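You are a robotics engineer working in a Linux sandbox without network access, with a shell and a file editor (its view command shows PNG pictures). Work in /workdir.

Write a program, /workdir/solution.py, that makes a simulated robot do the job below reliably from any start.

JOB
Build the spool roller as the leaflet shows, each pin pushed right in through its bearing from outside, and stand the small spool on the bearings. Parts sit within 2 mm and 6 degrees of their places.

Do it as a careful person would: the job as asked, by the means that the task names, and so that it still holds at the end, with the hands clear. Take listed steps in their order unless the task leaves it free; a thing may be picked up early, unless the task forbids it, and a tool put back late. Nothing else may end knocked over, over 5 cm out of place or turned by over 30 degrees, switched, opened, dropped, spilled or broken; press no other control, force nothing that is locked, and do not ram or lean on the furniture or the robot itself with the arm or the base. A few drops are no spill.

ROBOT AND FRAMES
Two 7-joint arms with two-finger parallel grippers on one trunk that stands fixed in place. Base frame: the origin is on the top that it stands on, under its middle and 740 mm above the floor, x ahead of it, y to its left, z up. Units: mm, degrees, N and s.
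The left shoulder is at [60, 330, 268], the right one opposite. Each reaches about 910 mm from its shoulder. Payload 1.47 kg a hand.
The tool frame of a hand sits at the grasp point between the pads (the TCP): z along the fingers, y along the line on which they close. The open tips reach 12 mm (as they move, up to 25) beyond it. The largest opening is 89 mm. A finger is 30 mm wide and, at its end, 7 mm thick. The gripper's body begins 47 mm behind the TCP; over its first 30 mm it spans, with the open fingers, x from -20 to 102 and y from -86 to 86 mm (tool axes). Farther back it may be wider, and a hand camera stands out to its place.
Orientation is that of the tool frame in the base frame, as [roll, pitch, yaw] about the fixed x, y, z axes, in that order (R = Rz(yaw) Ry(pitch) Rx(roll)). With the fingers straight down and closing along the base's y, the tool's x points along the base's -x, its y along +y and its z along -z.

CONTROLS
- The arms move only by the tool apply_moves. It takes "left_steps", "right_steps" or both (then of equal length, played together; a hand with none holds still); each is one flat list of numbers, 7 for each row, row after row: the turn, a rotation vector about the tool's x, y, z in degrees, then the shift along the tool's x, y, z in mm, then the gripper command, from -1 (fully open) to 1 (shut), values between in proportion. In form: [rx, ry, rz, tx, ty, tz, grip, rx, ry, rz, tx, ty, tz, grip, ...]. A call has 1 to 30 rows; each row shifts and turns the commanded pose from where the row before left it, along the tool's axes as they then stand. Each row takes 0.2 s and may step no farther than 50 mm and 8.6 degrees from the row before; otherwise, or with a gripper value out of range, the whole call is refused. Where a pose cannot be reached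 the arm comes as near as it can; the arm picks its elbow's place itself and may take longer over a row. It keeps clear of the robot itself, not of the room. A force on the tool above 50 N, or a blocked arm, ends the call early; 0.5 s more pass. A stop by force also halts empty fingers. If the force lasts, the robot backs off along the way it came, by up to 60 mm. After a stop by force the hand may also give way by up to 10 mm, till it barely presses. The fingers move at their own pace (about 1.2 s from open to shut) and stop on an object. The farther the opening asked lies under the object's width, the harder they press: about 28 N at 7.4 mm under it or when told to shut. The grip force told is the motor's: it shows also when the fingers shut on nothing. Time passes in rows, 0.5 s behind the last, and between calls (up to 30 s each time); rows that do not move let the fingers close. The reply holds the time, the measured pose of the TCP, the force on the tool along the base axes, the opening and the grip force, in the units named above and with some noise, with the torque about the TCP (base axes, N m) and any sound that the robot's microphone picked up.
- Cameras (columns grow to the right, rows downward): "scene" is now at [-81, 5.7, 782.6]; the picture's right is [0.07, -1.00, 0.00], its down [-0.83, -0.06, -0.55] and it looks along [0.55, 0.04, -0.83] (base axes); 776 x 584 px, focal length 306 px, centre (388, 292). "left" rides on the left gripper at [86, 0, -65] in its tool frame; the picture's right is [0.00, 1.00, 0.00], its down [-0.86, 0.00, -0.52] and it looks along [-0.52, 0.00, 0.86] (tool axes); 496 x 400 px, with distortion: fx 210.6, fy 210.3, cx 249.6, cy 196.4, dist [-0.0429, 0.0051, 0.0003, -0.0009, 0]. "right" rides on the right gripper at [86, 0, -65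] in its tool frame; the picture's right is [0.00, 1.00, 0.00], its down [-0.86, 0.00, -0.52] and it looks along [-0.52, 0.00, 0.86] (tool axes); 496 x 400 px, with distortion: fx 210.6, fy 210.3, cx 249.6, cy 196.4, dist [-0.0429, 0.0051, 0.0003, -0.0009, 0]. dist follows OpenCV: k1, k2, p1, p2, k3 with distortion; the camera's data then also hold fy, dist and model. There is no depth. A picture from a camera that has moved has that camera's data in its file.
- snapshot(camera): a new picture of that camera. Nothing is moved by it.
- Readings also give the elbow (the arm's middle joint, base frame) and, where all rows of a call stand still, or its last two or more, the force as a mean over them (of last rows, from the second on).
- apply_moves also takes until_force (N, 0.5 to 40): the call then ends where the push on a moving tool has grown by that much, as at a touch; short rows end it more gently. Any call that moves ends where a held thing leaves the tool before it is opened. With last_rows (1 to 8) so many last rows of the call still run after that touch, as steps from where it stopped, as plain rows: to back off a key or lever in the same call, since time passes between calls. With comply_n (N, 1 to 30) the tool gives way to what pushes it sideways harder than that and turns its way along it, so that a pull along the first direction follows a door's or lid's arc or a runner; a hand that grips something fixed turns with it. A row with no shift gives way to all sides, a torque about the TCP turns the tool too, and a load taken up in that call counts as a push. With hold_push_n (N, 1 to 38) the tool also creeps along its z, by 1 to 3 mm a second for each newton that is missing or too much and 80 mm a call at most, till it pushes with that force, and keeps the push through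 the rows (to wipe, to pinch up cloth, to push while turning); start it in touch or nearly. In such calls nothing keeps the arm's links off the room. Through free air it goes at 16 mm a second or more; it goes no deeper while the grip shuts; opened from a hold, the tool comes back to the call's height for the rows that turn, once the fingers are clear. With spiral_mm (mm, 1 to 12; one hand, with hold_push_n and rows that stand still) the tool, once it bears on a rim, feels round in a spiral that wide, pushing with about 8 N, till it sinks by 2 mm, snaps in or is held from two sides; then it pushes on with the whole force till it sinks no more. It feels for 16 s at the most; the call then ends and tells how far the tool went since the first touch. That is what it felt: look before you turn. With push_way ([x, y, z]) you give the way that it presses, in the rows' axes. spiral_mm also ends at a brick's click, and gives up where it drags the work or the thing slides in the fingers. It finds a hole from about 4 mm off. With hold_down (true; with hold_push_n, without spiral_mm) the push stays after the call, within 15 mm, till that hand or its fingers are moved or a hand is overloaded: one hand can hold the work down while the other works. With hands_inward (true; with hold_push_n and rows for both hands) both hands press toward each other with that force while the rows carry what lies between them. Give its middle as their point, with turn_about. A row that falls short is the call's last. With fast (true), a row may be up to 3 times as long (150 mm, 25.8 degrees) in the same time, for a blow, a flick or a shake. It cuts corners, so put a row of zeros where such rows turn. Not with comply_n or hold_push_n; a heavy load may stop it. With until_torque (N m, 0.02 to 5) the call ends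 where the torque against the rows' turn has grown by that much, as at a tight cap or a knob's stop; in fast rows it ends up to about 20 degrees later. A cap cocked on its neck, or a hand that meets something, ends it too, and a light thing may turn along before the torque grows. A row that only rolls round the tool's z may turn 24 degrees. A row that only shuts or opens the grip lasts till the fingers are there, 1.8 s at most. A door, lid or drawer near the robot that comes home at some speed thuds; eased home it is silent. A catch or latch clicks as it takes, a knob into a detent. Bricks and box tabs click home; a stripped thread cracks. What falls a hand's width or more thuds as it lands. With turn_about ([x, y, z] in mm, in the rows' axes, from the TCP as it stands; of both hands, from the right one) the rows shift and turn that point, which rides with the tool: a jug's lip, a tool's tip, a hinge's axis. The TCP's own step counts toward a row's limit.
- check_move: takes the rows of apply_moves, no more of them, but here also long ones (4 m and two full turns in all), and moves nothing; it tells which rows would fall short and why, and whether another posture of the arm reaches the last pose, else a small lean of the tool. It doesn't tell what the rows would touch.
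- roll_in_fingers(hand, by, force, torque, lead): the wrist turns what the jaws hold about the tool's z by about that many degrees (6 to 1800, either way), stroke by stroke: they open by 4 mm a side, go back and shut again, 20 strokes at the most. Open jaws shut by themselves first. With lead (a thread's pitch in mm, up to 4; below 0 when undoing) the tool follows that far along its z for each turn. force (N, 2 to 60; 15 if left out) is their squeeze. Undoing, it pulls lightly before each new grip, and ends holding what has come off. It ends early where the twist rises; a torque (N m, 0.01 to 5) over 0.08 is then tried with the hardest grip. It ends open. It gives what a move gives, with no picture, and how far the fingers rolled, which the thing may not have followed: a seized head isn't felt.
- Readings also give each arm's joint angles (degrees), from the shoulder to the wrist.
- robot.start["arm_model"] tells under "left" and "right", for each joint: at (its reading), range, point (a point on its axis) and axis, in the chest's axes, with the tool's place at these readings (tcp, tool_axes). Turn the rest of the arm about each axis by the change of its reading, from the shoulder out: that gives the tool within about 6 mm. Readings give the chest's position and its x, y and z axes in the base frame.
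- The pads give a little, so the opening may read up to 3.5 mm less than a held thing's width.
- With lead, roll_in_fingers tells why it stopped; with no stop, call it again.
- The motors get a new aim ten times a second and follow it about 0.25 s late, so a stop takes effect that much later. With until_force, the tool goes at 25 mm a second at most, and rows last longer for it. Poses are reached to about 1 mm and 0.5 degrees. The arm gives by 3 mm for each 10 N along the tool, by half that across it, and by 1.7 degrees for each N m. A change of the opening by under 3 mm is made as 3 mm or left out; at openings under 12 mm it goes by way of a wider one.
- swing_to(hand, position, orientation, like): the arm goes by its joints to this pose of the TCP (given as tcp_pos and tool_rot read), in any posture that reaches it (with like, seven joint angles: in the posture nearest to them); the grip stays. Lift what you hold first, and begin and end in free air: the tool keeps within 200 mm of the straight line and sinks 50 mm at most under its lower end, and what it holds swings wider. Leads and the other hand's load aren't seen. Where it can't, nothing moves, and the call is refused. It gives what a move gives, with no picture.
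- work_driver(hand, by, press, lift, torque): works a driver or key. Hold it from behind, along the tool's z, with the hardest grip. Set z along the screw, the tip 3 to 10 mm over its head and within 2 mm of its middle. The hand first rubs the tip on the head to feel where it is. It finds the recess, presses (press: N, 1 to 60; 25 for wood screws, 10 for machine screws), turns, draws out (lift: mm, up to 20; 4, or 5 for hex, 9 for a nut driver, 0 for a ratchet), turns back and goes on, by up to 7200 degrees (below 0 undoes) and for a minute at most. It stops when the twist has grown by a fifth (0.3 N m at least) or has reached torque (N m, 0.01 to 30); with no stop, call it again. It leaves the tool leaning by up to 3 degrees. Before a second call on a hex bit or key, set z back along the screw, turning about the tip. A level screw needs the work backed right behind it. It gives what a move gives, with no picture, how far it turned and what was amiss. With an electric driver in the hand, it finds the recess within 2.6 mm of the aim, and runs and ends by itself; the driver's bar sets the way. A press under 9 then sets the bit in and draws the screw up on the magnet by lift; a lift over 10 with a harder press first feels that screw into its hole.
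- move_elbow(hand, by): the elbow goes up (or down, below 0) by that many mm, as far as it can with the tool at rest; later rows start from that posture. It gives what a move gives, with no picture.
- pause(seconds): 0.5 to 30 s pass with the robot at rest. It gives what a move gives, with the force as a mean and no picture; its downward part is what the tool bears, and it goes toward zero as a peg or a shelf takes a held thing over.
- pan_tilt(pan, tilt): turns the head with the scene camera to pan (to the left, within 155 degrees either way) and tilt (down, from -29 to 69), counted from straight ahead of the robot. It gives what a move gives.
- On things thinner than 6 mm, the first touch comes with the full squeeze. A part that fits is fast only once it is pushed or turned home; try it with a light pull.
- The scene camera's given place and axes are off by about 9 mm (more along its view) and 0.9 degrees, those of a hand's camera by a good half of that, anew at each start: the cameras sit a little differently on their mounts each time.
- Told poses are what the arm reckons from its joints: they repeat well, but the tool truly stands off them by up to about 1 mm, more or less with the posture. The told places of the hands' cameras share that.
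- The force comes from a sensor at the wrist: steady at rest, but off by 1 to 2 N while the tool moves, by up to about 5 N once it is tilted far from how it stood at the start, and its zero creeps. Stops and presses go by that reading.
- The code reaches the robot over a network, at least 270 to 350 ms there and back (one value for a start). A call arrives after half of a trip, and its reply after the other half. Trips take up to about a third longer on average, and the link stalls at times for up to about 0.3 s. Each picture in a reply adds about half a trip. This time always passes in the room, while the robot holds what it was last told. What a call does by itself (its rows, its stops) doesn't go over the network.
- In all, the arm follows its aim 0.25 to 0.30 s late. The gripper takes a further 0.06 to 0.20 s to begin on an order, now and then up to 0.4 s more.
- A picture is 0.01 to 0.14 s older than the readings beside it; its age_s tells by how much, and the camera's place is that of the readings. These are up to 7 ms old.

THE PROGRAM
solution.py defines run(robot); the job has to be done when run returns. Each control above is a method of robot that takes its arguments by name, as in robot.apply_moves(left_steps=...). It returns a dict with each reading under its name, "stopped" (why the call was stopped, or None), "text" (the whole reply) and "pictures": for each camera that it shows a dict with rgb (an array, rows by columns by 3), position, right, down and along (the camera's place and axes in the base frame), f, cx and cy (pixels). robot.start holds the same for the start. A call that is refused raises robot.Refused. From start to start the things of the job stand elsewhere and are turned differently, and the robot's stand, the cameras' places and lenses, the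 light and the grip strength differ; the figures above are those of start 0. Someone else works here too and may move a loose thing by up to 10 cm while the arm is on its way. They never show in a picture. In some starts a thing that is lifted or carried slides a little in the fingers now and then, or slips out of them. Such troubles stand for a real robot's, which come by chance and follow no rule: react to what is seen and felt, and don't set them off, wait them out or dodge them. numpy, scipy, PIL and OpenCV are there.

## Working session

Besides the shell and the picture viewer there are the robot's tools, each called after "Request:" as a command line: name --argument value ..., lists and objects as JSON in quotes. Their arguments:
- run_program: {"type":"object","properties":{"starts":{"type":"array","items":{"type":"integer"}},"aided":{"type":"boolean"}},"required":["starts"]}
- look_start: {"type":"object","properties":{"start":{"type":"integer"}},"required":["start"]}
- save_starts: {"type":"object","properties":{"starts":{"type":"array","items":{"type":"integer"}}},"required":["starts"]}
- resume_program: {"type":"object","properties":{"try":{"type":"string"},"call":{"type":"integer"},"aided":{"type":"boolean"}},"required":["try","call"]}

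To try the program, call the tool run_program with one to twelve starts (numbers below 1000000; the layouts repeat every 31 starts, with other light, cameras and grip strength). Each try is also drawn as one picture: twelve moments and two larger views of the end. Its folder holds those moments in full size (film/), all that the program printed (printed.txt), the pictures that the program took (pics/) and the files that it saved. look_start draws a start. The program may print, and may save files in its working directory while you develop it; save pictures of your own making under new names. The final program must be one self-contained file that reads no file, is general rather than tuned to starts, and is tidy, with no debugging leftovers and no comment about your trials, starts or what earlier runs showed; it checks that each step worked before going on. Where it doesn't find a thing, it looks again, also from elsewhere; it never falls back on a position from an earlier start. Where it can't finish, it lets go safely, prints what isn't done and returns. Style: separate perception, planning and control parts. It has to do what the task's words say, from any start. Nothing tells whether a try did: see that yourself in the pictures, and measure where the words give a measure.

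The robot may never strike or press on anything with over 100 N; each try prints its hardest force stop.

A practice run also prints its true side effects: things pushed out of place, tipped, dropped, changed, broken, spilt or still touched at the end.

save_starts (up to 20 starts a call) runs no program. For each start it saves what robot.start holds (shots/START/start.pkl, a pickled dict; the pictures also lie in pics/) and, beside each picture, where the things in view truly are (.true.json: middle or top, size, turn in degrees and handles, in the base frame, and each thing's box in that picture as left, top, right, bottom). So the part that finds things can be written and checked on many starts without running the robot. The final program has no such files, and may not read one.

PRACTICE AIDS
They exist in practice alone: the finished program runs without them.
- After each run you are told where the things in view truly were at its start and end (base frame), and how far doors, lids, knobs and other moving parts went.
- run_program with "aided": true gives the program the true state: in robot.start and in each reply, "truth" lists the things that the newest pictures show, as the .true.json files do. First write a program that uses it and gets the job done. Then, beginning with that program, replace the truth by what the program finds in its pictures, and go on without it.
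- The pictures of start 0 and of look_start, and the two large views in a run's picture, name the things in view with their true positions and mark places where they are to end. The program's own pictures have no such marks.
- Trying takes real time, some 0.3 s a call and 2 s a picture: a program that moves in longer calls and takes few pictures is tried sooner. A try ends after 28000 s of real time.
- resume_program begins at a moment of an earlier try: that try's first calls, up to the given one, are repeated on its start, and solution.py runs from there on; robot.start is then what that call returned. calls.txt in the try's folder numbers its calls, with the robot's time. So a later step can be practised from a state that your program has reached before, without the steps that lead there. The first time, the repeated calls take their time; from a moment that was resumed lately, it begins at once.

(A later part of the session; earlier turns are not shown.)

```bash
cd /workdir && cat src/c_picture.py src/d_find.py
```

```text
# ======================================================================================
# Perception: pictures and model fitting
# ======================================================================================

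WOOD_TINT = (0.15, 0.32)


class Picture:
    """A picture with its camera's pose; of a hand camera also with the tool's pose and opening."""

    def __init__(self, data, tool=None, opening=None, mount=None, load=None):
        self.rgb, self.tool, self.opening, self.load = data['rgb'], tool, opening, load
        self.smooth = cv2.GaussianBlur(self.rgb.astype(np.float32), (0, 0), 0.6)
        self.size = np.array(self.rgb.shape[1::-1])
        self.focal = np.array([data['f'], data.get('fy', data['f'])])
        self.centre = np.array([data['cx'], data['cy']]) - 0.5
        self.lens = np.array(data.get('dist', np.zeros(5)), float)
        if tool is None:
            self.pose = frame(data['position'], np.array([data['right'], data['down'], data['along']]).T)
        else:
            self.pose = tool @ mount

    def pixels(self, points):
        """Where points given in the camera's frame show."""
        x, y = np.moveaxis(points[..., :2] / np.maximum(points[..., 2:], 1.0), -1, 0)
        k1, k2, p1, p2, k3 = self.lens
        r2 = x * x + y * y
        near = np.minimum(r2, 4.0)
        gain = 1 + near * (k1 + near * (k2 + near * k3))
        bent = np.stack([x * gain + 2 * p1 * x * y + p2 * (r2 + 2 * x * x),
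                         y * gain + 2 * p2 * x * y + p1 * (r2 + 2 * y * y)], -1)
        return np.clip(bent * self.focal + self.centre, -5000, 5000)

    def project(self, points):
        return self.pixels(moved(inv(self.pose), points))

    def on_level(self, pixels, z):
        """The points at height z that show at these pixels."""
        flat = ((np.asarray(pixels, float) - self.centre) / self.focal).reshape(-1, 1, 2)
        flat = cv2.undistortPoints(flat, np.eye(3), self.lens).reshape(-1, 2)
        rays = np.c_[flat, np.ones(len(flat))] @ self.pose[:3, :3].T
        return self.pose[:3, 3] + rays * ((z - self.pose[2, 3]) / np.minimum(rays[:, 2:], -1e-3))

    def holds(self, pixels, border=4):
        return ((pixels >= border) & (pixels < self.size - 1 - border)).all(-1)

    def sample(self, image, pixels, smooth=cv2.INTER_LINEAR):
        return cv2.remap(image, pixels.astype(np.float32), None, smooth, borderMode=cv2.BORDER_REPLICATE)

    def silhouette(self, shape, pose):
        mask = np.zeros(self.rgb.shape[:2], np.uint8)
        corners = np.round(self.project(moved(pose, np.vstack(shape.corners))) * 8).astype(np.int32)
        for solid in np.split(corners, np.cumsum([len(c) for c in shape.corners[:-1]], dtype=int)):
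            cv2.fillConvexPoly(mask, cv2.convexHull(solid), 1, shift=3)
        return mask.view(bool)

    def screens(self, margin=1.5):
        """What of the hand and its load stands in the view, as (shape, pose) pairs."""
        if self.tool is None:
            return []
        load = [] if self.load is None else [(self.load[0], self.tool @ self.load[1])]
        return [(gripper_screen(self.opening, margin), self.tool)] + load

    def free_of(self, screens=()):
        """The pixels that neither the hand nor these (shape, pose) pairs cover."""
        mask = np.ones(self.rgb.shape[:2], bool)
        for screen in self.screens() + list(screens):
            mask &= ~self.silhouette(*screen)
        return mask

    @cached_property
    def colours(self):
        """Masks of the colours that matter, judged against the table's wood to undo a colour cast."""
        red, green, blue = np.moveaxis(np.log(self.smooth + 8), 2, 0)
        redness, yellowness, light = red - green, green - blue, self.smooth.max(2)
        wood = (redness > -0.02) & (redness < 0.3) & (yellowness > 0.18) & (yellowness < 0.6) & (light > 70)
        if wood.sum() > 2000:
            redness = redness + WOOD_TINT[0] - np.median(redness[wood])
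            yellowness = yellowness + WOOD_TINT[1] - np.median(yellowness[wood])
            light = light / np.median(light[wood])
        else:
            light = light / 180
        return {'teal': (redness < -0.28) & (abs(yellowness) < 0.35),
                'orange': (redness > 0.36) & (yellowness > 0.2) & (light > 0.4),
                'purple': (yellowness < -0.35) & (redness > 0.1) & (blue > red),
                'grey': (yellowness < 0.085) & (yellowness > -0.3) & (abs(redness) < 0.2) & (light > 0.3),
                'cream': (yellowness >= 0.085) & (yellowness <= 0.2) & (abs(redness) < 0.2) & (light > 0.3),
                'black': (light < 0.36) & (redness > -0.25),
                'wood': (abs(redness - 0.14) < 0.18) & (yellowness > 0.2) & (light > 0.3)}

    def mask(self, names):
        return np.any([self.colours[name] for name in names.split()], 0)

    def find_edges(self, pixels, normals, reach):
        """Along each normal, the offset to the likeliest edge, and that edge's strength."""
        offsets = np.arange(-reach - 1, reach + 1.01, 0.5)
        lines = pixels[:, None] + offsets[None, :, None] * normals[:, None]
        along = normals[:, None, ::-1] * (-1, 1)
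        profile = sum(self.sample(self.smooth, lines + k * along, cv2.INTER_CUBIC) for k in (-1, 0, 1)) / 3
        slope, offsets = norm(profile[:, 2:] - profile[:, :-2], axis=2), offsets[1:-1]
        peak = (slope[:, 1:-1] >= slope[:, 2:]) & (slope[:, 1:-1] > slope[:, :-2])
        merit = peak * np.sqrt(slope[:, 1:-1]) * np.exp(-(offsets[1:-1] / reach) ** 2)
        rows, best = np.arange(len(pixels)), merit.argmax(1) + 1
        before, top, after = slope[rows, best - 1], slope[rows, best], slope[rows, best + 1]
        fine = 0.25 * (before - after) / np.minimum(before - 2 * top + after, -1e-6)
        return offsets[best] + fine, top * (merit.max(1) > 0)


class Sighting:
    """A shape in a picture; place gives its pose in the camera's frame from the fitted values."""

    def __init__(self, picture, shape, place, screens=(), spacing=1.0, outline_only=False):
        self.picture, self.shape, self.place = picture, shape, place
        self.screens, self.spacing, self.outline_only = screens, spacing, outline_only
        self.expected, self.support = 0, 0.0

    def match(self, values, reach):
        """Pairs the shape's visible edge points with edges of the picture."""
        picture, pose = self.picture, self.place(values)
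        points, ways = self.shape.edge_points(inv(pose)[:3, 3], self.spacing, self.outline_only)
        pixels = picture.pixels(moved(pose, points))
        normals = unit(picture.pixels(moved(pose, points + 0.1 * ways)) - pixels)[:, ::-1] * (1, -1)
        seen = picture.holds(pixels)
        for screen, screen_pose in self.screens:
            camera = inv(screen_pose) @ picture.pose
            seen &= ~screen.hides(camera[:3, 3], moved(camera @ pose, points))
        self.points, self.normals, self.expected = points[seen], normals[seen], int(seen.sum())
        self.targets, self.weights = pixels[seen], np.zeros(self.expected)
        if self.expected:
            offsets, strength = picture.find_edges(self.targets, self.normals, reach)
            self.targets = self.targets + offsets[:, None] * self.normals
            self.weights = np.minimum(strength / 20, 1) * (strength > 4)

    def misfit(self, values):
        pixels = self.picture.pixels(moved(self.place(values), self.points))
        return ((pixels - self.targets) * self.normals).sum(1)


def fit_edges(sightings, spread, reaches):
    """The values, around zero with the given spread, that lay the shapes on the pictures' edges."""
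    spread = np.array(spread, float)
    free, values = np.flatnonzero(spread), np.zeros(len(spread))
    prior = 0.5 / spread[free] ** 2

    def misfit(at):
        return np.concatenate([sighting.misfit(at) for sighting in sightings])

    for reach in reaches:
        for sighting in sightings:
            sighting.match(values, reach)
        weights, error = np.concatenate([s.weights for s in sightings]), misfit(values)
        slopes = np.stack([misfit(values + 0.01 * np.eye(len(values))[k]) - error for k in free], 1) / 0.01
        step = np.zeros(len(free))
        for _ in range(10):
            trust = weights / (1 + ((error + slopes @ step) / max(0.35, reach / 4)) ** 2) ** 1.5
            step = -np.linalg.solve(slopes.T @ (slopes * trust[:, None]) + np.diag(prior),
                                    slopes.T @ (trust * error) + prior * values[free])
        values[free] += step
    for sighting in sightings:
        on_edge = (abs(sighting.misfit(values)) < 0.8) & (sighting.weights > 0)
        sighting.support = on_edge.sum() / max(sighting.expected, 1)
    return values


def fit_pose(picture, shape, guess, spread, reaches, screens=None, spacing=1.0):
    """A shape's pose near a guess, and the share of its edges that the picture bears out."""
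    start = inv(picture.pose) @ guess
    sighting = Sighting(picture, shape, lambda v: start @ twist(v),
                        picture.screens() if screens is None else screens, spacing)
    pose = guess @ twist(fit_edges([sighting], spread, reaches))
    return pose, (sighting.support if sighting.expected >= 25 else 0.0)


# ======================================================================================
# Perception: finding the things
# ======================================================================================

class Overlay:
    """Rates how well a shape's silhouette covers one mask and is surrounded by another."""

    def __init__(self, picture, shape, inside, outside):
        self.picture, self.shape = picture, shape
        self.weights = inside.astype(np.float32) - (outside & ~inside)

    def sums(self, pose):
        """Weight and area of the silhouette, and of a band around it."""
        body = self.picture.silhouette(self.shape, pose).view(np.uint8)
        left, top, width, height = cv2.boundingRect(body)
        band = max(2, round(np.sqrt(width * height) / 18))
        window = np.s_[max(top - band, 0):top + height + band, max(left - band, 0):left + width + band]
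        body, weights = body[window], self.weights[window]
        around = cv2.dilate(body, np.ones((2 * band + 1,) * 2, np.uint8)) - body
        known = abs(weights)
        return [float((values * area).sum()) for area in (body, around) for values in (weights, known)]

    def score(self, pose):
        body, _, around, _ = self.sums(pose)
        return body - 1.5 * around

    def match(self, pose):
        """1 where the silhouette is filled and stands out all round, 0 where it doesn't stand out."""
        body, body_area, around, around_area = self.sums(pose)
        return (body / (body_area + 10) - around / (around_area + 10)) / 2

    def slide(self, pose, step, radius):
        """Slides and turns the shape on the table, in ever finer steps, to where it scores best."""
        best, finest = self.score(pose), step / 12
        for _ in range(60):
            centre, angle = shift(*pose[:3, 3]), np.degrees(step / radius)
            tried = [shift(step * x, step * y) @ pose for x, y in ((1, 0), (-1, 0), (0, 1), (0, -1))]
            tried += [centre @ turn('z', way * angle) @ inv(centre) @ pose for way in (1, -1)]
            scores = [self.score(other) for other in tried]
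            if max(scores) > best:
                best, pose = max(scores), tried[int(np.argmax(scores))]
            elif step > finest:
                step /= 2
            else:
                break
        return pose

    def search(self, seeds, step, radius, keep):
        """The best pose that grows out of the likeliest seeds, or None."""
        seeds = sorted(seeds, key=self.match, reverse=True)[:keep]
        return max((self.slide(seed, step, radius) for seed in seeds), key=self.match, default=None)


def spots(picture, mask, z, pitch):
    """Places on a grid over the table, at height z, that show inside a mask."""
    xs, ys = np.meshgrid(np.arange(0, 900, pitch), np.arange(-700, 700, pitch))
    points = np.c_[xs.ravel(), ys.ravel(), np.full(xs.size, z)]
    pixels = picture.project(points).round().astype(int)
    shown = picture.holds(pixels, 0) & (moved(inv(picture.pose), points)[:, 2] > 20)
    return points[shown][mask[pixels[shown, 1], pixels[shown, 0]], :2]


def blobs(mask, least):
    """The middle pixel of each patch of a mask that is large enough."""
    _, _, stats, middles = cv2.connectedComponentsWithStats(mask.view(np.uint8))
    return middles[1:][stats[1:, cv2.CC_STAT_AREA] >= least]


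def table_top(picture):
    """The part of a picture that the table's wood spans."""
    wood = cv2.morphologyEx(picture.colours['wood'].view(np.uint8), cv2.MORPH_OPEN, np.ones((15, 15), np.uint8))
    if not wood.any():
        return wood.view(bool)
    return cv2.fillConvexPoly(wood, cv2.convexHull(cv2.findNonZero(wood)), 1).view(bool)


class Kind:
    """How a large thing on the table is told: its shape and size, its colours, and those around it."""

    def __init__(self, shape, radius, own, around, marker=None, z=0.0, period=180):
        self.shape, self.radius, self.z, self.period = shape, radius, z, period
        self.own, self.around, self.marker = own, around, marker or own

    def overlay(self, picture, free):
        return Overlay(picture, self.shape, picture.mask(self.own) & free, picture.mask(self.around) & free)

    def search(self, picture, free):
        """Looks all over the free part of a picture; gives a rough pose and how well it matches."""
        overlay, marks = self.overlay(picture, free), picture.mask(self.marker) & free & table_top(picture)
        seeds = [upright(x, y, yaw, self.z) for x, y in spots(picture, marks, 1.5 * self.z + 5, self.radius / 5)
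                 for yaw in range(0, self.period, 20)]
        pose = overlay.search(seeds, self.radius / 6, self.radius, 12)
        return pose, (0.0 if pose is None else overlay.match(pose))

    def measure(self, picture, rough, screens=()):
        """The exact pose near a rough one, or None where the picture doesn't bear it out."""
        overlay = self.overlay(picture, picture.free_of(screens))
        rough = overlay.slide(upright(*rough[:2, 3], heading(rough), self.z), self.radius / 8, self.radius)
        fits = [fit_pose(picture, self.shape, rough @ shift(x, y), (5, 5, 1, 0.3, 0.3, 3), (5, 3, 2, 2, 1.5),
                         picture.screens() + list(screens), self.radius / 50)
                for x, y in [(0, 0)] + circle(0, 0, 3.5, 6)]
        pose, support = max(fits, key=lambda fit: fit[1])
        LOG(self, support, overlay.match(pose), pose)
        return pose if support > 0.55 and overlay.match(pose) > 0.5 else None

    def locate(self, picture, near, screens=()):
        """The exact pose, looked for near the last one and then all over the picture; or None."""
        pose = None if near is None else self.measure(picture, near, screens)
        if pose is None:
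            rough, match = self.search(picture, picture.free_of(screens))
            pose = self.measure(picture, rough, screens) if match > 0.5 else None
        if pose is not None and near is not None and abs(wrap(heading(pose) - heading(near))) > self.period / 2:
            pose = pose @ turn('z', 180)
        return pose


BASE_KIND = Kind(BASE, 75, 'teal', 'wood cream grey')
TRAY_KIND = Kind(TRAY, 150, 'grey orange black', 'wood cream', marker='grey')
SPOOL_KIND = Kind(SPOOL, 60, 'purple black', 'wood cream grey', marker='purple', z=SPOOL_REST_Z)
LEAFLET_KIND = Kind(LEAFLET, 220, 'grey cream black teal purple', 'wood', period=360)


def camera_mount(picture):
    """Where a hand's camera truly sits, told by its view of the fingers; None if they don't show well."""
    fingers = Sighting(picture, finger_shape(picture.opening), lambda v: inv(twist(v) @ CAMERA_MOUNT),
                       outline_only=True)
    values = fit_edges([fingers], (6, 6, 6, 0.6, 0.6, 0.6), (20, 16, 12, 8, 5, 3, 2, 1.5))
    LOG('mount', fingers.support, values)
    return twist(values) @ CAMERA_MOUNT if fingers.support > 0.75 else None
```

```bash
cd /workdir && cat src/e_control.py dev/mk.sh dev/dbg.py dev/kin0.py dev/exp_common.py dev/e8.py dev/view.py; cat runs/018_start21/printed.txt
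```

```text
# ======================================================================================
# Control
# ======================================================================================

class Arm:
    """One arm with its gripper and camera; it moves to poses given in the base frame."""

    def __init__(self, robot, side):
        self.robot, self.side, self.reply = robot, side, robot.start
        self.aim, self.mount = self.pose, CAMERA_MOUNT
        self.grip = self.grip_for(self.opening)

    def reading(self, name):
        return np.array(self.reply[f'{self.side}_{name}'], float)

    @property
    def pose(self):
        turned = Rotation.from_euler('xyz', self.reading('tool_rot'), degrees=True)
        return frame(self.reading('tcp_pos'), turned.as_matrix())

    @property
    def joints(self):
        return self.reading('joint angles')

    @property
    def opening(self):
        return float(self.reading('opening'))

    @staticmethod
    def grip_for(opening):
        return float(np.interp(opening, (0, 14.8, 21.9, 44.9, 66.8, 88.7), (1, 0.66, 0.5, 0, -0.5, -1)))

    def send(self, rows, **options):
        """Plays rows; tells whether they ran to their end."""
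        steps = [float(value) for row in rows for value in (*row, self.grip)]
        self.reply = self.robot.apply_moves(**{f'{self.side}_steps': steps}, **options)
        return not self.reply['stopped']

    def move(self, goal, step=30.0, **options):
        """Goes straight to a pose, a step each row; tells whether nothing stopped it on the way."""
        start = self.aim
        way, swing = goal[:3, 3] - start[:3, 3], rotation_vector(inv(start) @ goal)
        count = int(max(1, np.ceil(norm(way) / step), np.ceil(norm(swing) / 7)))
        stations = [shift(*way * k / count) @ start @ twist(np.r_[0, 0, 0, swing * k / count])
                    for k in range(count + 1)]
        rows = [np.r_[swing / count, (inv(a) @ b)[:3, 3]] for a, b in zip(stations, stations[1:])]
        for first in range(0, count, 30):
            if not self.send(rows[first:first + 30], **options):
                self.aim = self.pose
                if 'on the row' in self.reply['stopped']:
                    share = (self.aim[:3, 3] - start[:3, 3]) @ way / max(way @ way, 1e-9)
                    self.aim = shift(*way * share) @ start @ twist(np.r_[0, 0, 0, swing * share])
                return False
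        self.aim = goal
        return True

    def swing(self, goal, joints):
        """Goes by the joints to a pose, in the posture nearest to the given one."""
        angles = Rotation.from_matrix(goal[:3, :3]).as_euler('xyz', degrees=True)
        self.reply = self.robot.swing_to(hand=self.side, position=goal[:3, 3].tolist(),
                                         orientation=angles.tolist(), like=[float(q) for q in joints])
        self.aim = self.pose if self.reply['stopped'] else goal
        return not self.reply['stopped']

    def set_opening(self, opening):
        self.grip = self.grip_for(opening)
        self.send([np.zeros(6)])

    def rest(self, seconds=0.5):
        """Lets the arm settle; gives the mean force on the tool."""
        self.reply = self.robot.pause(seconds=seconds)
        return self.reading('ft_force')

    def look(self):
        self.rest()
        data = self.robot.snapshot(camera=self.side)['pictures'][self.side]
        return Picture(data, self.pose, self.opening, self.mount)


cd /workdir; cat src/[a-e]_*.py dev/dbg.py dev/kin0.py dev/exp_common.py $1 > solution.py
import pickle as _pk
np.set_printoptions(precision=2,suppress=True,linewidth=170)
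_n=[0]
def _wrap_look():
    old=Picture.__init__
    def init(self,data,tool=None,opening=None,mount=None,load=None):
        old(self,data,tool,opening,mount,load)
        _n[0]+=1; self.n=_n[0]
        if SAVE: _pk.dump(dict(data=data,tool=tool,opening=opening,mount=mount,load=None if load is None else ([k for k in ('PIN','SPOOL','BEARING') if globals()[k] is load[0]][0],load[1])),open(f'p{_n[0]:03d}.pkl','wb'))
    Picture.__init__=init
SAVE=True
_wrap_look()
def six(T): return np.r_[T[:3,3],rotation_vector(T)].round(2)
def truths(reply):
    T={}
    for t in reply.get('truth',[]): T.setdefault(t['name'],[]).append(t)
    return T

def LOG(*a):
    def f(x):
        if isinstance(x,np.ndarray): return str(six(x) if x.shape==(4,4) else x.round(2))
        if isinstance(x,(float,np.floating)): return f'{x:.2f}'
        if isinstance(x,Kind): return [k for k,v in globals().items() if v is x and k.endswith('KIND')][0]
        return str(x)
    print(f'   [p{_n[0]}]',*map(f,a))
class Kin:
    def __init__(s,start,h):
        m=start['arm_model'][h]; s.h=h
        c=np.array(start['chest position'],float)
        s.at=np.array(m['at']); s.rng=np.array(m['range']); s.pt=np.array(m['point'])+c
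        s.ax=np.array(m['axis']); s.ax/=np.linalg.norm(s.ax,axis=1)[:,None]
        s.tcp=np.array(m['tcp'])+c; s.R=Rot.from_matrix(np.array(m['tool_axes']).T).as_matrix()
    def fk(s,q):
        Rs=Rot.from_rotvec(s.ax*np.radians(np.array(q)-s.at)[:,None]).as_matrix()
        R=np.eye(3);t=np.zeros(3);P=[];A=[]
        for i in range(7):
            P.append(R@s.pt[i]+t);A.append(R@s.ax[i])
            t=t+R@(s.pt[i]-Rs[i]@s.pt[i]);R=R@Rs[i]
        return R@s.tcp+t,R@s.R,np.array(P),np.array(A)
    def ik(s,p,R,j3=0.):
        best=None
        sg=-1 if s.h=='left' else 1
        az=np.degrees(np.arctan2(p[1]-s.pt[0][1],p[0]-s.pt[0][0]))
        for j7 in (-120,0,120):
            q=np.array([sg*az,10,j3,100,0,70,j7],float)
            idx=[0,1,3,4,5,6]
            for it in range(60):
                p0,R0,P,A=s.fk(q)
                e=np.r_[p-p0,200*Rot.from_matrix(R@R0.T).as_rotvec()]
                if np.abs(e).max()<.02: break
                J=np.vstack([np.cross(A,p0-P).T,200*A.T])[:,idx]
                d=np.degrees(np.linalg.solve(J.T@J+25*np.eye(6),J.T@e))
                q[idx]+=d*min(1,20/np.abs(d).max())
            else: continue
            q=(q+180)%360-180
            if np.all(q>s.rng[:,0]) and np.all(q<s.rng[:,1]): return q
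        return None
def swing(r,h,p,R,j3=0):
    k=Kin(r.r.start,h); p=np.array(p,float); q=k.ik(p,R,j3)
    if q is None: print('no ik',p); return False
    try:
        r.last=r.r.swing_to(hand=h,position=[float(x) for x in p],orientation=[float(x) for x in Rot.from_matrix(R).as_euler('xyz',degrees=True)],like=[float(x) for x in q])
    except r.r.Refused as e:
        print('refused',e); return False
    a,Q=r.pose(h)
    print('swing',h,p.round(1),'err',(a-p).round(1),Rot.from_matrix(R.T@Q).as_rotvec(degrees=True).round(1),r.last['stopped'],q.round(0),r.last[h+'_joint angles'],r.last['time_s'])
    return True
def setgrip(r,h,g):
    r.grip[h]=g
    r.last=r.r.apply_moves(**{h+'_steps':[0,0,0,0,0,0,g]})
    print('grip',g,r.last[h+'_opening'],r.last[h+'_gripper_force'],r.last['time_s'])
from scipy.spatial.transform import Rotation as Rot
def tool_at(p,h): return upright(p[0],p[1],h,p[2])@FINGERS_DOWN
def goto(a,T,j3=0):
    q=Kin(a.robot.start,a.side).ik(T[:3,3],T[:3,:3],j3); assert q is not None,T
    a.swing(T,q)
def calib(a,p):
    S=[Sighting(p,finger_shape(p.opening),lambda v: inv(twist(v)@CAMERA_MOUNT),outline_only=True)]
    v=fit_edges(S,[6,6,6,.6,.6,.6],[20,16,12,8,5,3,2,1.5]);a.mount=twist(v)@CAMERA_MOUNT;p.pose=p.tool@a.mount
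    print('calib',v,S[0].support)
def st(a,t=''): 
    print(t,six(inv(a.aim)@a.pose),a.pose[:3,3],'F',a.pose[:3,:3].T@a.reading('ft_force'),'T',a.pose[:3,:3].T@a.reading('torque'),a.opening,a.reading('gripper_force'),(a.reply['stopped'] or '')[:70],[l for l in a.reply['text'].split('\n') if 'sound' in l or 'heard' in l or 'click' in l])
def see_base(a,B): return BASE_KIND.locate(a.look(),B)
def run(robot):
    R=Arm(robot,'right');R.mount=twist(np.array([6.39,-4.65,-0.15,0.21,-0.12,0.43]))@CAMERA_MOUNT;R.grip=1
    L=Arm(robot,'left');H=shift(-17,0,19.4)@FINGERS_DOWN;fork=(-1,1)
    B=BASE_KIND.locate(R.look(),upright(513,-58,69))
    L.set_opening(19)
    def at(z): return B@shift(36,0,z)@turn('y',25)@FINGERS_DOWN@shift(-15,0,-25.8)
    goto(L,at(80));L.move(at(38),step=8,until_force=4);st(L,'Ldown')
    L.send([np.zeros(6)]*10,hold_push_n=30,push_way=list(map(float,L.pose[:3,:3].T@[0,0,-1])),hold_down=True);st(L,'Lpress')
    B=BASE_KIND.locate(R.look(),B);S=B@pin_seat(fork);f0=R.rest(1)
    def log(t):
        f=R.rest(.8)-f0;print(t,six(inv(S)@R.pose@inv(H)),'F',S[:3,:3].T@f,'T',S[:3,:3].T@R.reading('torque'),R.reply['stopped']);return norm(f)
    log('start')
    e=R.aim[:3,3]-R.pose[:3,3]
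    for d in (-26,-23,-20,-17,-15,-13,-11,-9,-7,-5,-3,-1,1,3,5):
        R.move(shift(*e)@S@shift(d)@H,step=3)
        if log(d)>12: break
    B=BASE_KIND.locate(R.look(),B)
import glob,sys,pickle
for _f in sorted(glob.glob('/workdir/src/[a-z]_*.py')): exec(open(_f).read())
def LOG(*a): LAST[:]=a
LAST=[]
np.set_printoptions(precision=2,suppress=True,linewidth=170)
def six(T): return np.r_[T[:3,3],rotation_vector(T)].round(2)
def load(run,n,mount=None):
    d=pickle.load(open(glob.glob(f'/workdir/runs/{run:03d}_*')[0]+f'/p{n:03d}.pkl','rb'))
    if mount is not None: d['mount']=mount
    if d.get('load'): d['load']=(globals()[d['load'][0]],d['load'][1])
    return Picture(**d)
def draw(p,items=(),sc=3,box=None,gamma=1):
    im=(255*(p.rgb[...,::-1]/255.)**gamma).astype(np.uint8)
    im=cv2.resize(im,None,fx=sc,fy=sc,interpolation=cv2.INTER_CUBIC);al=[]
    for k,(shape,T) in enumerate(items):
        P,_=shape.edge_points((inv(T)@p.pose)[:3,3],1.0);uv=p.project(moved(T,P));al.append(uv)
        for q in (uv+.5)*sc-.5: cv2.circle(im,tuple(int(x) for x in q*16),11,[(0,0,255),(255,0,255),(255,0,0),(0,255,0)][k%4],-1,cv2.LINE_AA,4)
    if box is None and al:
        uv=np.vstack(al);box=[*np.maximum(uv.min(0)-8,0),*(uv.max(0)+8)]
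    if box is None: return im
    x0,y0,x1,y1=[int(b*sc) for b in box]
    return im[y0:y1,x0:x1]
def mont(ims,cols,f='/workdir/pics/m.png'):
    h=max(i.shape[0] for i in ims); w=max(i.shape[1] for i in ims)
    ims=[cv2.copyMakeBorder(i,0,h-i.shape[0],0,w-i.shape[1],0) for i in ims]
    while len(ims)%cols: ims.append(ims[0]*0)
    cv2.imwrite(f,np.vstack([np.hstack(ims[i:i+cols]) for i in range(0,len(ims),cols)]))
   [p1] BASE_KIND 0.72 0.93 [513.18 -57.58   0.33   0.26   0.    69.19]
Ldown [-0.15 -0.09  0.32  0.07 -0.24 -0.01] [525.  -26.9  67.9] F [ 0.47 -0.29 -0.77] T [-0.04 -0.06  0.01] 19.2 0.1  []
Lpress [ 3.97 10.97 15.79 -1.86  0.05  0.99] [534.3 -33.4  52.1] F [-0.47 -2.19 -2.51] T [-0.05  0.02 -0.02] 20.7 0.0 stopped in row 10 (left hand): the force on the tool passed its limit  []
   [p2] BASE_KIND 0.62 0.92 [515.61 -58.42   0.41   0.04  -0.12  68.13]
start [-31.46  -2.84  -0.66  -0.21  -0.07   0.97] F [-0.06 -0.13  0.2 ] T [-0.01  0.03 -0.01] None
-26 [-26.63  -0.15   0.23  -0.22  -0.07  -0.13] F [-0.07 -0.35  0.1 ] T [ 0.03  0.   -0.01] None
-23 [-23.31  -0.11   0.33  -0.22  -0.07  -0.13] F [-0.24 -0.2   0.2 ] T [ 0.   -0.01 -0.02] None
-20 [-19.95  -0.16  -0.07  -0.22  -0.07  -0.13] F [-0.19 -0.07  0.1 ] T [-0.01  0.01 -0.01] None
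-17 [-17.63  -0.31  -0.17  -0.22  -0.07  -0.13] F [-0.32 -0.56 -0.1 ] T [ 0.06 -0.01 -0.02] None
-15 [-15.29  -0.2   -0.07  -0.22  -0.07  -0.03] F [-0.06 -0.13  0.2 ] T [ 0.01  0.02 -0.  ] None
-13 [-13.45   0.26  -0.28  -0.32  -0.07  -0.13] F [-0.07 -0.89  0.3 ] T [-0.01 -0.   -0.04] None
-11 [-11.39  -0.28  -0.28  -0.22  -0.07  -0.13] F [-0.39 -0.37  0.1 ] T [ 0.02 -0.03 -0.01] None
-9 [-9.05 -0.18 -0.18 -0.22 -0.07 -0.03] F [-0.04  0.09 -0.1 ] T [ 0.    0.02 -0.  ] None
-7 [-7.43 -0.27 -0.41 -0.22  0.03 -0.03] F [-1.23  0.37  0.5 ] T [ 0.03  0.08 -0.  ] None
-5 [-5.79 -0.58 -0.71 -0.22  0.03 -0.03] F [-2.62 -0.73  0.2 ] T [ 0.03  0.   -0.02] None
-3 [-3.83 -0.72 -0.21 -0.32  0.03 -0.13] F [-2.71 -1.84  0.31] T [ 0.05  0.02 -0.03] None
-1 [-1.97 -0.54 -0.21 -0.42  0.03 -0.13] F [-3.45 -2.14  1.41] T [-0.06 -0.   -0.05] None
1 [ 0.07 -0.8  -0.31 -0.42  0.03 -0.13] F [-3.21 -2.47  0.91] T [-0.01  0.02 -0.07] None
3 [ 1.97 -0.65 -0.41 -0.32  0.03 -0.13] F [-3.04 -2.08  0.81] T [-0.01  0.03 -0.05] None
5 [ 3.46 -0.69 -0.54 -0.42  0.13 -0.03] F [-4.28 -3.55  1.81] T [0.02 0.03 0.01] None
   [p3] BASE_KIND 0.66 0.90 [527.31 -61.43   0.08   0.19   0.03  72.85]
```

```bash
cd /workdir && ls runs/018_start21 runs/018_start21/* runs/017_start21 | head -80; cat runs/018_start21/calls.txt | tail -60; for r in 010 011 013 014 015 016 017; do echo == $r; cat runs/${r}_start21/printed.txt | cut -c1-220 | tail -45; done
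```

```text
runs/018_start21/calls.txt
runs/018_start21/film.png
runs/018_start21/p001.pkl
runs/018_start21/p002.pkl
runs/018_start21/p003.pkl
runs/018_start21/printed.txt
runs/018_start21/solution.py

runs/017_start21:
calls.txt
film
film.png
p001.pkl
p002.pkl
p003.pkl
p004.pkl
p005.pkl
p006.pkl
p007.pkl
p008.pkl
p009.pkl
p010.pkl
p011.pkl
p012.pkl
pics
printed.txt
solution.py

runs/018_start21:
calls.txt
film
film.png
p001.pkl
p002.pkl
p003.pkl
pics
printed.txt
solution.py

runs/018_start21/film:
00_136s.png
01_144s.png
02_153s.png
03_153s.png
04_163s.png
05_173s.png
06_183s.png
07_194s.png
08_206s.png
09_206s.png
10_218s.png
11_219s.png

runs/018_start21/pics:
134_right.json
134_right.png
141_right.json
141_right.png
180_right.json
180_right.png
89 131.6 s pause
90 131.9 s snapshot
91 133.4 s apply_moves
92 134.7 s apply_moves
93 135.9 s pause
94 136.3 s snapshot
95 138.0 s apply_moves
96 139.1 s apply_moves
97 141.1 s swing_to
98 142.4 s apply_moves
99 143.8 s pause
100 144.1 s snapshot
101 146.1 s apply_moves
102 147.5 s apply_moves
103 149.5 s apply_moves
104 152.8 s swing_to
105 155.0 s apply_moves
106 156.4 s pause
107 157.7 s pause
108 158.1 s snapshot
109 160.5 s apply_moves
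110 162.9 s swing_to
111 165.4 s apply_moves
112 168.9 s apply_moves
113 170.3 s pause
114 170.6 s snapshot
115 172.8 s pause
116 174.4 s pause
117 176.0 s apply_moves
118 177.6 s pause
119 178.7 s apply_moves
120 180.3 s pause
121 181.5 s apply_moves
122 183.1 s pause
123 184.4 s apply_moves
124 186.0 s pause
125 187.0 s apply_moves
126 188.6 s pause
127 189.7 s apply_moves
128 191.4 s pause
129 192.5 s apply_moves
130 194.2 s pause
131 196.2 s apply_moves
132 197.8 s pause
133 198.9 s apply_moves
134 200.5 s pause
135 201.5 s apply_moves
136 203.1 s pause
137 204.2 s apply_moves
138 205.8 s pause
139 206.9 s apply_moves
140 208.6 s pause
141 209.6 s apply_moves
142 211.2 s pause
143 212.2 s apply_moves
144 213.9 s pause
145 214.9 s apply_moves
146 216.6 s pause
147 217.9 s pause
148 218.3 s snapshot
== 010
pin 1 [ 488.21 -398.98   11.08    0.      0.      2.12] 0.8785714285714286
down [ 0.18 -0.1  -0.12  0.1  -0.1   0.12] [ 471.4 -399.5   30.6] F [ 0.2   0.11 -0.2 ] T [0.   0.   0.01] 29.6 0.1  []
grip [ 0.27  0.   -0.32  0.1  -0.1   0.12] [ 471.5 -399.6   30.8] F [ 0.3  -0.09 -0.3 ] T [-0.03 -0.    0.02] 14.8 27.9  []
base 2 [512.95 -57.57   0.21   0.09   0.15  69.24] 0.7106598984771574
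held [ 0.4   0.02  0.12  0.   -0.97  0.2 ] 0.7813765182186235
-25 [-0.07  0.58  0.96 -0.03  0.25  0.14] [428.5 -68.9  44.9] F [-0.04 -0.09 -0.1 ] T [-0.01  0.    0.01] 14.8 27.7  []
-22 [ 0.1   0.77  0.75 -0.03  0.25  0.14] [431.4 -70.2  45.1] F [-0.13 -0.06 -0.3 ] T [-0.    0.04  0.02] 14.8 27.8  []
-19 [ 0.41  0.48  0.64 -0.03  0.25  0.14] [434.6 -71.1  45.2] F [ 0.32 -0.55 -0.3 ] T [-0.01  0.   -0.01] 14.8 28.0  []
-16 [-0.25  0.44  0.84 -0.03  0.25  0.14] [436.8 -71.9  45. ] F [ 0.12 -0.26 -0.3 ] T [ 0.04  0.03 -0.01] 14.8 27.5  []
-13 [-0.11  0.54  0.63 -0.03  0.25  0.14] [439.7 -73.1  45.2] F [ 0.02 -0.22 -0.4 ] T [ 0.02  0.02 -0.02] 14.8 28.0  []
-10 [ 0.    0.85  0.82 -0.03  0.25  0.14] [442.5 -74.5  45. ] F [-1.34  0.41 -0.3 ] T [-0.01 -0.01 -0.01] 14.8 27.8  []
-8 [-0.18  0.28  0.62 -0.03  0.25  0.14] [444.4 -74.6  45.2] F [-0.56  0.21 -0.4 ] T [0.01 0.06 0.  ] 14.8 28.1  []
-6 [-0.12  0.35  0.61 -0.03  0.25  0.14] [446.3 -75.4  45.2] F [-1.26  0.05 -0.1 ] T [ 0.02  0.02 -0.01] 14.8 27.9  []
-4 [ 0.07  0.48  0.6  -0.03  0.25  0.14] [448.3 -76.3  45.2] F [-0.49 -0.45 -0.2 ] T [0. 0. 0.] 14.8 27.7  []
-2 [ 0.07  0.69  0.4  -0.03  0.25  0.14] [450.1 -77.2  45.4] F [-1.41  0.22 -0.7 ] T [ 0.03 -0.01  0.  ] 14.8 27.6  []
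0 [-0.18  0.24  0.39 -0.03  0.25  0.14] [451.9 -77.4  45.4] F [-1.19  1.1  -0.6 ] T [-0.01  0.01  0.02] 14.8 28.0  []
2 [-0.36  0.51  0.49 -0.03  0.25  0.04] [453.5 -78.3  45.3] F [-0.73  0.06 -0.  ] T [ 0.07  0.02 -0.03] 14.8 27.9  []
4 [-0.05  0.7   0.48 -0.03  0.25  0.04] [455.6 -79.3  45.3] F [-1.27  0.59  0.2 ] T [ 0.02  0.02 -0.03] 14.8 27.5  []
base 3 [512.55 -57.84  -0.9    0.18   0.29  68.45] 0.27
base 4 [512.45 -57.94  -1.46   0.3    0.37  67.78] 0.33
pin 5 [ 482.01 -231.16   11.23   -0.     -0.   -177.37] 0.9180327868852459
down [-0.36 -0.8   0.23  0.1   0.2  -0.17] [ 498.6 -229.6   30.4] F [-0.42  0.38  0.4 ] T [0.07 0.07 0.02] 29.6 0.1  []
grip [ 0.04 -0.78  0.03  0.1   0.3  -0.17] [ 499.  -229.6   30.6] F [-0.01  0.2  -0.  ] T [0.03 0.01 0.01] 14.8 27.6  []
base 6 [520.23 -55.32  -1.44   0.38   0.28  73.84] 0.8372093023255814
held [ 1.08  0.09  1.54  0.   -4.43 -0.02] 0.7058823529411765
-25 [ 1.97  0.97 -2.84  0.19 -0.06 -0.06] [ 583.1 -116.2   46.2] F [ 1.38  2.38 -4.52] T [ 0.04 -0.16 -0.07] 14.8 28.2  []
-22 [ 3.62  0.63 -3.13  0.29  0.04  0.04] [ 581.9 -115.5   46.5] F [ 3.13  1.56 -4.53] T [-0.02 -0.1  -0.05] 14.8 28.1  []
-19 [ 3.48 -0.12 -3.    0.29  0.14  0.04] [ 579.1 -113.9   46.4] F [ 3.06  1.27 -4.22] T [-0.02 -0.07 -0.04] 14.8 28.1  []
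-16 [ 2.84 -0.11 -3.08  0.29  0.04  0.04] [ 575.6 -112.9   46.5] F [ 3.09  1.05 -4.73] T [ 0.05 -0.1  -0.02] 14.8 28.1  []
-13 [ 2.86  0.02 -3.45  0.29  0.04  0.04] [ 572.7 -112.2   46.9] F [ 3.71  1.39 -4.93] T [ 0.06 -0.12  0.  ] 14.8 27.5  []
-10 [ 3.43 -0.1  -3.33  0.29  0.04  0.04] [ 570.4 -111.4   46.8] F [ 3.61  1.42 -4.73] T [ 0.01 -0.06 -0.02] 14.8 27.6  []
-8 [ 3.21 -0.19 -3.62  0.29  0.14  0.04] [ 568.3 -110.7   47.1] F [ 3.88  0.51 -4.72] T [ 0.03 -0.08  0.  ] 14.8 28.2  []
-6 [ 3.57 -0.45 -4.1   0.29  0.04  0.04] [ 566.8 -110.    47.6] F [ 3.38  1.37 -6.03] T [ 0.02 -0.09 -0.02] 14.8 27.6  []
-4 [ 3.64 -0.3  -4.09  0.39  0.14  0.04] [ 564.9 -109.6   47.6] F [ 4.05  0.75 -6.13] T [ 0.04 -0.07  0.  ] 14.8 27.9  []
-2 [ 4.1   0.14 -4.28  0.39  0.14  0.04] [ 563.3 -109.6   47.8] F [ 5.    0.79 -6.13] T [ 0.05 -0.11 -0.01] 14.8 27.7  []
0 [ 4.31 -0.28 -4.36  0.29  0.14  0.04] [ 561.7 -108.7   47.9] F [ 4.92  1.24 -6.33] T [-0.01 -0.09 -0.01] 14.8 28.0  []
2 [ 3.93 -0.21 -4.65  0.39  0.24  0.04] [ 559.4 -108.1   48.2] F [ 4.74  1.28 -6.13] T [ 0.   -0.09 -0.02] 14.8 27.9  []
4 [ 5.2  -0.21 -5.14  0.49  0.34  0.04] [ 558.7 -107.9   48.7] F [ 5.32  0.37 -6.81] T [ 0.01 -0.03  0.01] 14.8 28.3  []
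base 7 [517.18 -55.01  -2.36   0.39   0.39  73.77] 0.47
base 8 [514.98 -55.8    0.33   0.17   0.47  69.23] 0.78
== 011
base [518.5  -58.53   0.33  -0.18   0.14  73.84] 0.4433713784021071
pin [-11.48   0.54  -0.09   0.    -1.13  -0.46] 0.4829059829059829
base 2 [518.64 -59.17   0.31  -0.1   -0.08  73.67] 0.47
down [-0.22 -0.08 -0.   -0.2  -0.14 -0.08] [474.8 -88.   56.5] F [-0.2  -0.67 -0.5 ] T [-0.07  0.05  0.  ] 54.4 0.0 stopped in row 8 (right hand): the force on the tool changed by as muc []
51 [ 0.51  7.69 -9.95 -1.48  0.59  0.28] [481.7 -89.5  53.2] F [ -3.12   5.86 -14.28] T [-0.42 -0.14  0.09] 54.1 6.8  []

48 [  0.67   6.04 -10.75  -1.38   0.49   0.48] [481.6 -89.3  54. ] F [ -4.43   1.54 -18.01] T [-0.39 -0.08  0.1 ] 52.4 10.0  []

45 [  0.76   4.83 -12.35  -1.08   0.19   0.27] [481.9 -89.3  55.6] F [ -5.81  -0.73 -20.74] T [-0.32 -0.12  0.13] 48.5 10.5  []

42 [  0.83   3.21 -12.85  -1.18   0.29   0.28] [481.8 -89.2  56.1] F [ -7.27  -3.62 -24.03] T [-0.27 -0.2   0.21] 47.3 12.6  []

39 [  1.25   1.38 -13.65  -1.08  -0.01   0.27] [481.6 -88.7  56.9] F [ -8.8   -8.27 -27.88] T [-0.31 -0.21  0.25] 44.9 16.1  []

36 [  1.3    0.34 -14.15  -1.38   0.09   0.17] [481.1 -88.5  57.4] F [-10.46 -10.42 -29.2 ] T [-0.42 -0.24 -0.06] 42.3 19.3  []

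33 [  1.33   0.44 -14.15  -1.28   0.29   0.18] [481.2 -88.5  57.4] F [ -8.43 -10.65 -28.21] T [-0.53 -0.31  0.11] 42.3 27.6  []

0 [  1.35   0.85 -14.35  -1.18   0.29   0.28] [481.6 -88.6  57.6] F [ -8.14 -10.35 -28.19] T [-0.55 -0.22  0.07] 42.3 26.6  []
8, -2.1, 35.5, -41.8]
right_elbow: [181.0, -262.9, 531.1]
chest position: [-0.1, -0.2, 268.0]
chest axes: [[1.0, 0.0, 0.0005], [0.0, 1.0, -0.0001], [-0.0005, 0.0001, 1.0]]
head pan, tilt: [-1.0, 53.2]
base 5 [520.17 -58.56   0.44  -0.27  -0.09  73.87] 0.48
pin [-0.86 -0.47  0.66  0.    1.69  1.36] 0.8506787330316742
== 013
   [p1] BASE_KIND 0.82 0.93 [525.87 -60.77   0.08   0.17   0.02  73.87]
pin [-12.03   0.63  -0.05   0.     0.92  -1.18] 0.7909836065573771
   [p2] BASE_KIND 0.80 0.93 [526.22 -61.61   0.33   0.09  -0.01  73.77]
down [-0.43  0.43 -0.57  0.04  0.04 -0.03] [482.7 -91.1  48.4] F [-1.   -0.96 -2.1 ] T [-0.09  0.02  0.05] 57.6 0.0  []
53 [-0.94  0.18  0.43  0.04  0.04 -0.03] [480.9 -91.1  47.4] F [-0.22 -0.04 -0.  ] T [0.   0.04 0.01] 52.9 0.2  []

50 [-0.93  0.14  0.23  0.04 -0.06 -0.03] [482.3 -91.5  47.6] F [-0.59 -0.97  0.2 ] T [ 0.02  0.   -0.  ] 50.0 0.6  []

47 [-0.61 -0.62  0.13  0.14 -0.06 -0.13] [483.1 -91.4  47.7] F [-0.52 -1.1  -0.4 ] T [ 0.04 -0.   -0.02] 50.0 7.5  []

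44 [-0.79  0.12  0.02 -0.16  0.04 -0.23] [485.2 -92.2  47.8] F [-0.3  0.4  0.1] T [ 0.08 -0.   -0.01] 48.8 13.2  []

41 [-0.92 -0.41 -0.28  0.14  0.04 -0.33] [486.1 -92.6  48.1] F [-1.4  -1.27 -0.8 ] T [ 0.09  0.04 -0.02] 47.3 23.8  []

38 [-0.7  -0.41 -0.38  0.14  0.04 -0.03] [487.6 -92.8  48.2] F [-0.54 -2.97 -2.59] T [ 0.11 -0.04 -0.03] 46.1 24.2  []

35 [-0.68  0.   -0.38  0.14  0.04 -0.03] [488.  -92.9  48.2] F [-0.18 -2.45 -2.79] T [ 0.08 -0.07 -0.04] 46.1 23.7  []

0 [-0.49 -0.05 -0.38  0.04  0.04 -0.03] [488.  -92.7  48.2] F [ 0.15 -2.02 -2.4 ] T [ 0.07 -0.04 -0.08] 46.1 23.3  []
19.9, 2.8, 124.0, -1.3, 36.2, -44.0]
right_elbow: [193.0, -262.0, 526.1]
chest position: [0.0, -0.2, 268.0]
chest axes: [[1.0, 0.0, 0.0], [0.0, 1.0, 0.0], [0.0, 0.0, 1.0]]
head pan, tilt: [-1.0, 53.2]
   [p5] BASE_KIND 0.33 0.49 [524.15 -75.06   1.64   0.32   0.29  71.86]
   [p5] BASE_KIND 0.30 0.48 [521.62 -76.54  -1.33  -0.02  -0.14  78.94]
Traceback (most recent call last):
  File "solution.py", line 755, in run
    P,s=fit_pose(p,PIN,B@pin_seat(fork),[3,.5,.5,0,2,1],[6,4,3,2,1.5],screens=p.screens()+[(BASE,B)],spacing=.7);print('pin',six(inv(B@pin_seat(fork))@P),s)
                       ~^~~~~~~~~~~~~~~
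ValueError: matmul: Input operand 0 does not have enough dimensions (has 0, gufunc core with signature (n?,k),(k,m?)->(n?,m?) requires 1)
== 014
   [p1] BASE_KIND 0.82 0.93 [525.87 -60.76   0.06   0.17   0.    73.88]
Traceback (most recent call last):
  File "solution.py", line 742, in run
    goto(R,at(1,66,90));goto(L,at(-1,40,90))
                        ~~~~^^^^^^^^^^^^^^^^
  File "solution.py", line 726, in goto
    q=Kin(a.robot.start,a.side).ik(T[:3,3],T[:3,:3],j3); assert q is not None,T
                                                                ^^^^^^^^^^^^^
AssertionError: [[   0.93   -0.28   -0.25  571.76]
 [  -0.27   -0.96    0.07 -115.85]
 [  -0.26   -0.     -0.97  103.36]
 [   0.      0.      0.      1.  ]]
== 015
   [p1] BASE_KIND 0.82 0.93 [525.87 -60.76   0.06   0.17   0.    73.88]
Ldown [-0.17  0.5   0.63 -0.12 -0.07  0.29] [ 571.2 -116.1   40.8] F [-0.16  0.25 -0.06] T [ 0.04  0.04 -0.  ] 0.0 22.3  []
L [ 0.51  0.27  0.04 -0.02  0.03  0.29] [ 565.8 -114.3   41.2] F [ 1.22  0.04 -0.33] T [ 0.03 -0.01  0.02] 0.0 22.2  []
Rdown [-0.26  0.44 -0.46 -0.09 -0.23  0.05] [435.2 -75.8  40.2] F [-0.01  0.51 -0.2 ] T [ 0.08 -0.   -0.  ] 0.0 22.6  []
61 gap 15.2 FR [-0.28  2.42  0.19] FL [-0.02 -1.36  0.  ] 0 True
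59 gap 14.9 FR [-0.2   3.59  0.29] FL [ 0.37 -2.71 -0.19] 0 True
57 gap 15.0 FR [-0.3   5.01  0.29] FL [ 0.4  -4.26 -0.09] 0 True
55 gap 14.4 FR [-0.32  6.15  0.39] FL [ 0.33 -5.11 -0.09] 0 True
53 gap 14.1 FR [0.05 7.4  0.18] FL [ 0.2  -6.81  0.12] 0 True
51 gap 13.7 FR [-0.45  8.41  0.08] FL [ 0.53 -7.24  0.02] 0 True
49 gap 13.5 FR [-0.41  9.35  0.18] FL [ 0.27 -8.14 -0.08] 0 True
47 gap 12.8 FR [-0.45 10.91  0.38] FL [ 0.62 -9.71 -0.88] 0 True
45 gap 12.9 FR [-0.21 11.91  0.47] FL [  0.54 -10.88  -0.08] 0 True
43 gap 12.6 FR [-0.38 13.21  0.47] FL [  0.52 -12.24  -0.27] 0 True
41 gap 12.2 FR [-0.35 14.16  0.47] FL [  0.48 -13.19  -0.07] 0 True
39 gap 12.1 FR [-0.31 15.84  0.36] FL [  0.62 -14.39   0.73] 0 True
37 gap 11.9 FR [-0.11 16.94  0.26] FL [  0.65 -15.22   0.43] 0 True
== 016
18 gap 11.4 [-44.19  44.95  20.8 ] [-40.92 -46.41  31.96] FR [-0.88 17.27  0.1 ] FL [  0.86 -16.23   0.8 ] None time_s: 252.2
21 gap 10.6 [-44.97  42.54  20.53] [-41.06 -48.1   32.8 ] FR [-0.74 19.74  0.2 ] FL [  1.13 -18.35   0.7 ] None time_s: 255.1
24 gap 10.2 [-45.08  40.23  20.4 ] [-41.8  -50.01  33.6 ] FR [-0.58 23.79  0.6 ] FL [  1.01 -20.59   0.6 ] None time_s: 258.0
27 gap 9.8 [-45.89  37.86  19.9 ] [-42.36 -51.92  34.74] FR [-0.47 26.03  1.3 ] FL [  0.74 -23.63   1.  ] None time_s: 260.8
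30 gap 9.6 [-46.19  36.21  19.57] [-42.59 -53.42  35.27] FR [-0.09 29.73  3.2 ] FL [  1.17 -25.28   0.7 ] None time_s: 263.6
33 gap 9.0 [-46.68  33.46  19.93] [-42.69 -55.55  35.97] FR [-0.48 32.23  2.8 ] FL [  1.27 -28.19   0.6 ] None time_s: 266.5
36 gap 7.9 [-47.34  30.1   20.1 ] [-43.31 -57.83  36.88] FR [ 0.69 36.71  5.4 ] FL [  1.6  -31.13   0.7 ] None time_s: 269.4
38 gap 7.4 [-48.02  28.45  19.97] [-43.35 -58.93  37.55] FR [-0.58 36.4   4.2 ] FL [  1.46 -32.65   1.2 ] None time_s: 272.3
38 gap 6.9 [-48.03  27.51  20.07] [-43.42 -59.4   37.81] FR [-0.44 37.6   4.8 ] FL [  1.77 -33.28   1.3 ] None time_s: 275.1
== 017
calib [ 6.41 -4.64 -0.17  0.2  -0.12  0.43] 0.9321266968325792
   [p2] BASE_KIND 0.79 0.99 [512.76 -57.66   0.14  -0.08  -0.05  69.34]
pin 3 [ 488.2  -399.14   11.14    0.      0.      2.27] 0.8857142857142857
   [p4] BASE_KIND 0.77 0.99 [512.72 -57.74   0.39   0.13   0.02  69.28]
pin in seat [-29.4   -0.22  -1.19   0.14   0.46   1.13] 0.77 nominal [-30.    -0.13  -0.7    0.15  -0.42   0.22]
-20 [ 0.25 -0.2   0.53 -0.05  0.12 -0.02] [433.6 -70.1  45.7] F [-0.02  0.22  0.7 ] T [-0.02 -0.05  0.01] 14.8 28.1  []
   [p5] BASE_KIND 0.76 0.95 [515.02 -57.77   0.38   0.18   0.09  70.11]
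pin in seat [-22.48   0.37  -1.38  -0.01   1.72   0.04] 0.85 nominal [-22.46   0.48  -0.24  -0.03  -0.19  -0.81]
-14 [-0.43  0.17  0.4  -0.03  0.09  0.01] [440.6 -73.8  46.1] F [-0.3   0.64  0.7 ] T [ 0.04 -0.01  0.02] 14.8 28.0  []
   [p6] BASE_KIND 0.76 0.95 [521.08 -58.61   0.36   0.23   0.1   73.25]
pin in seat [-22.39   1.23  -0.53  -0.01   1.46  -2.18] 0.81 nominal [-22.85   1.35   0.13  -0.05  -0.13  -3.15]
-11 [ 0.03 -0.02  0.35 -0.06 -0.07  0.15] [451.8 -79.4  46. ] F [-0.23  0.28  0.2 ] T [0.03 0.01 0.01] 14.8 27.6  []
   [p7] BASE_KIND 0.77 0.95 [530.6  -58.96   0.19   0.24   0.08  77.37]
pin in seat [-22.36   1.55  -0.54   0.01   1.95  -3.34] 0.83 nominal [-22.7    1.71   0.17  -0.06   0.08  -4.27]
-8 [-0.11 -0.61  0.11 -0.08  0.02 -0.03] [465.4 -84.9  46. ] F [0.41 0.01 0.7 ] T [ 0.04 -0.07  0.01] 14.8 28.3  []
   [p8] BASE_KIND 0.79 0.96 [536.39 -58.36   0.5    0.52   0.37  79.81]
pin in seat [-15.54   0.5   -1.46   0.01   1.62  -1.81] 0.84 nominal [-15.52   0.64  -0.42  -0.03  -0.39  -2.42]
-5 [-0.25 -0.21  0.33 -0.05  0.29 -0.18] [475.4 -88.5  46.2] F [ 0.07 -0.21  0.9 ] T [ 0.01 -0.01  0.01] 14.8 28.0  []
   [p9] BASE_KIND 0.77 0.96 [539.31 -58.31   0.68   0.49   0.31  81.35]
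pin in seat [-6.28  0.17  1.15 -0.07  0.02 -1.04] 0.95 nominal [-8.99  0.18 -0.3  -0.07 -0.23 -1.35]
-2 [-0.03 -0.2   0.53 -0.08  0.13 -0.05] [482.5 -90.2  46.3] F [ 0.05 -0.41  1.1 ] T [-0.02  0.    0.  ] 14.8 28.0  []
   [p10] BASE_KIND 0.80 0.96 [541.47 -58.26   0.75   0.54   0.4   82.34]
pin in seat [-1.87  0.16  1.28 -0.04  0.2  -0.6 ] 0.93 nominal [-4.59  0.12 -0.23 -0.04 -0.21 -0.94]
1 [-0.12  0.24  0.37 -0.15  0.11  0.24] [487.9 -91.8  46.7] F [-0.12  0.52  0.9 ] T [ 0.02 -0.03 -0.  ] 14.8 27.8  []
   [p11] BASE_KIND 0.83 0.97 [543.78 -58.53   1.     0.6    0.49  83.58]
nominal [-2.31  0.27 -0.26 -0.12 -0.21 -1.38]
```

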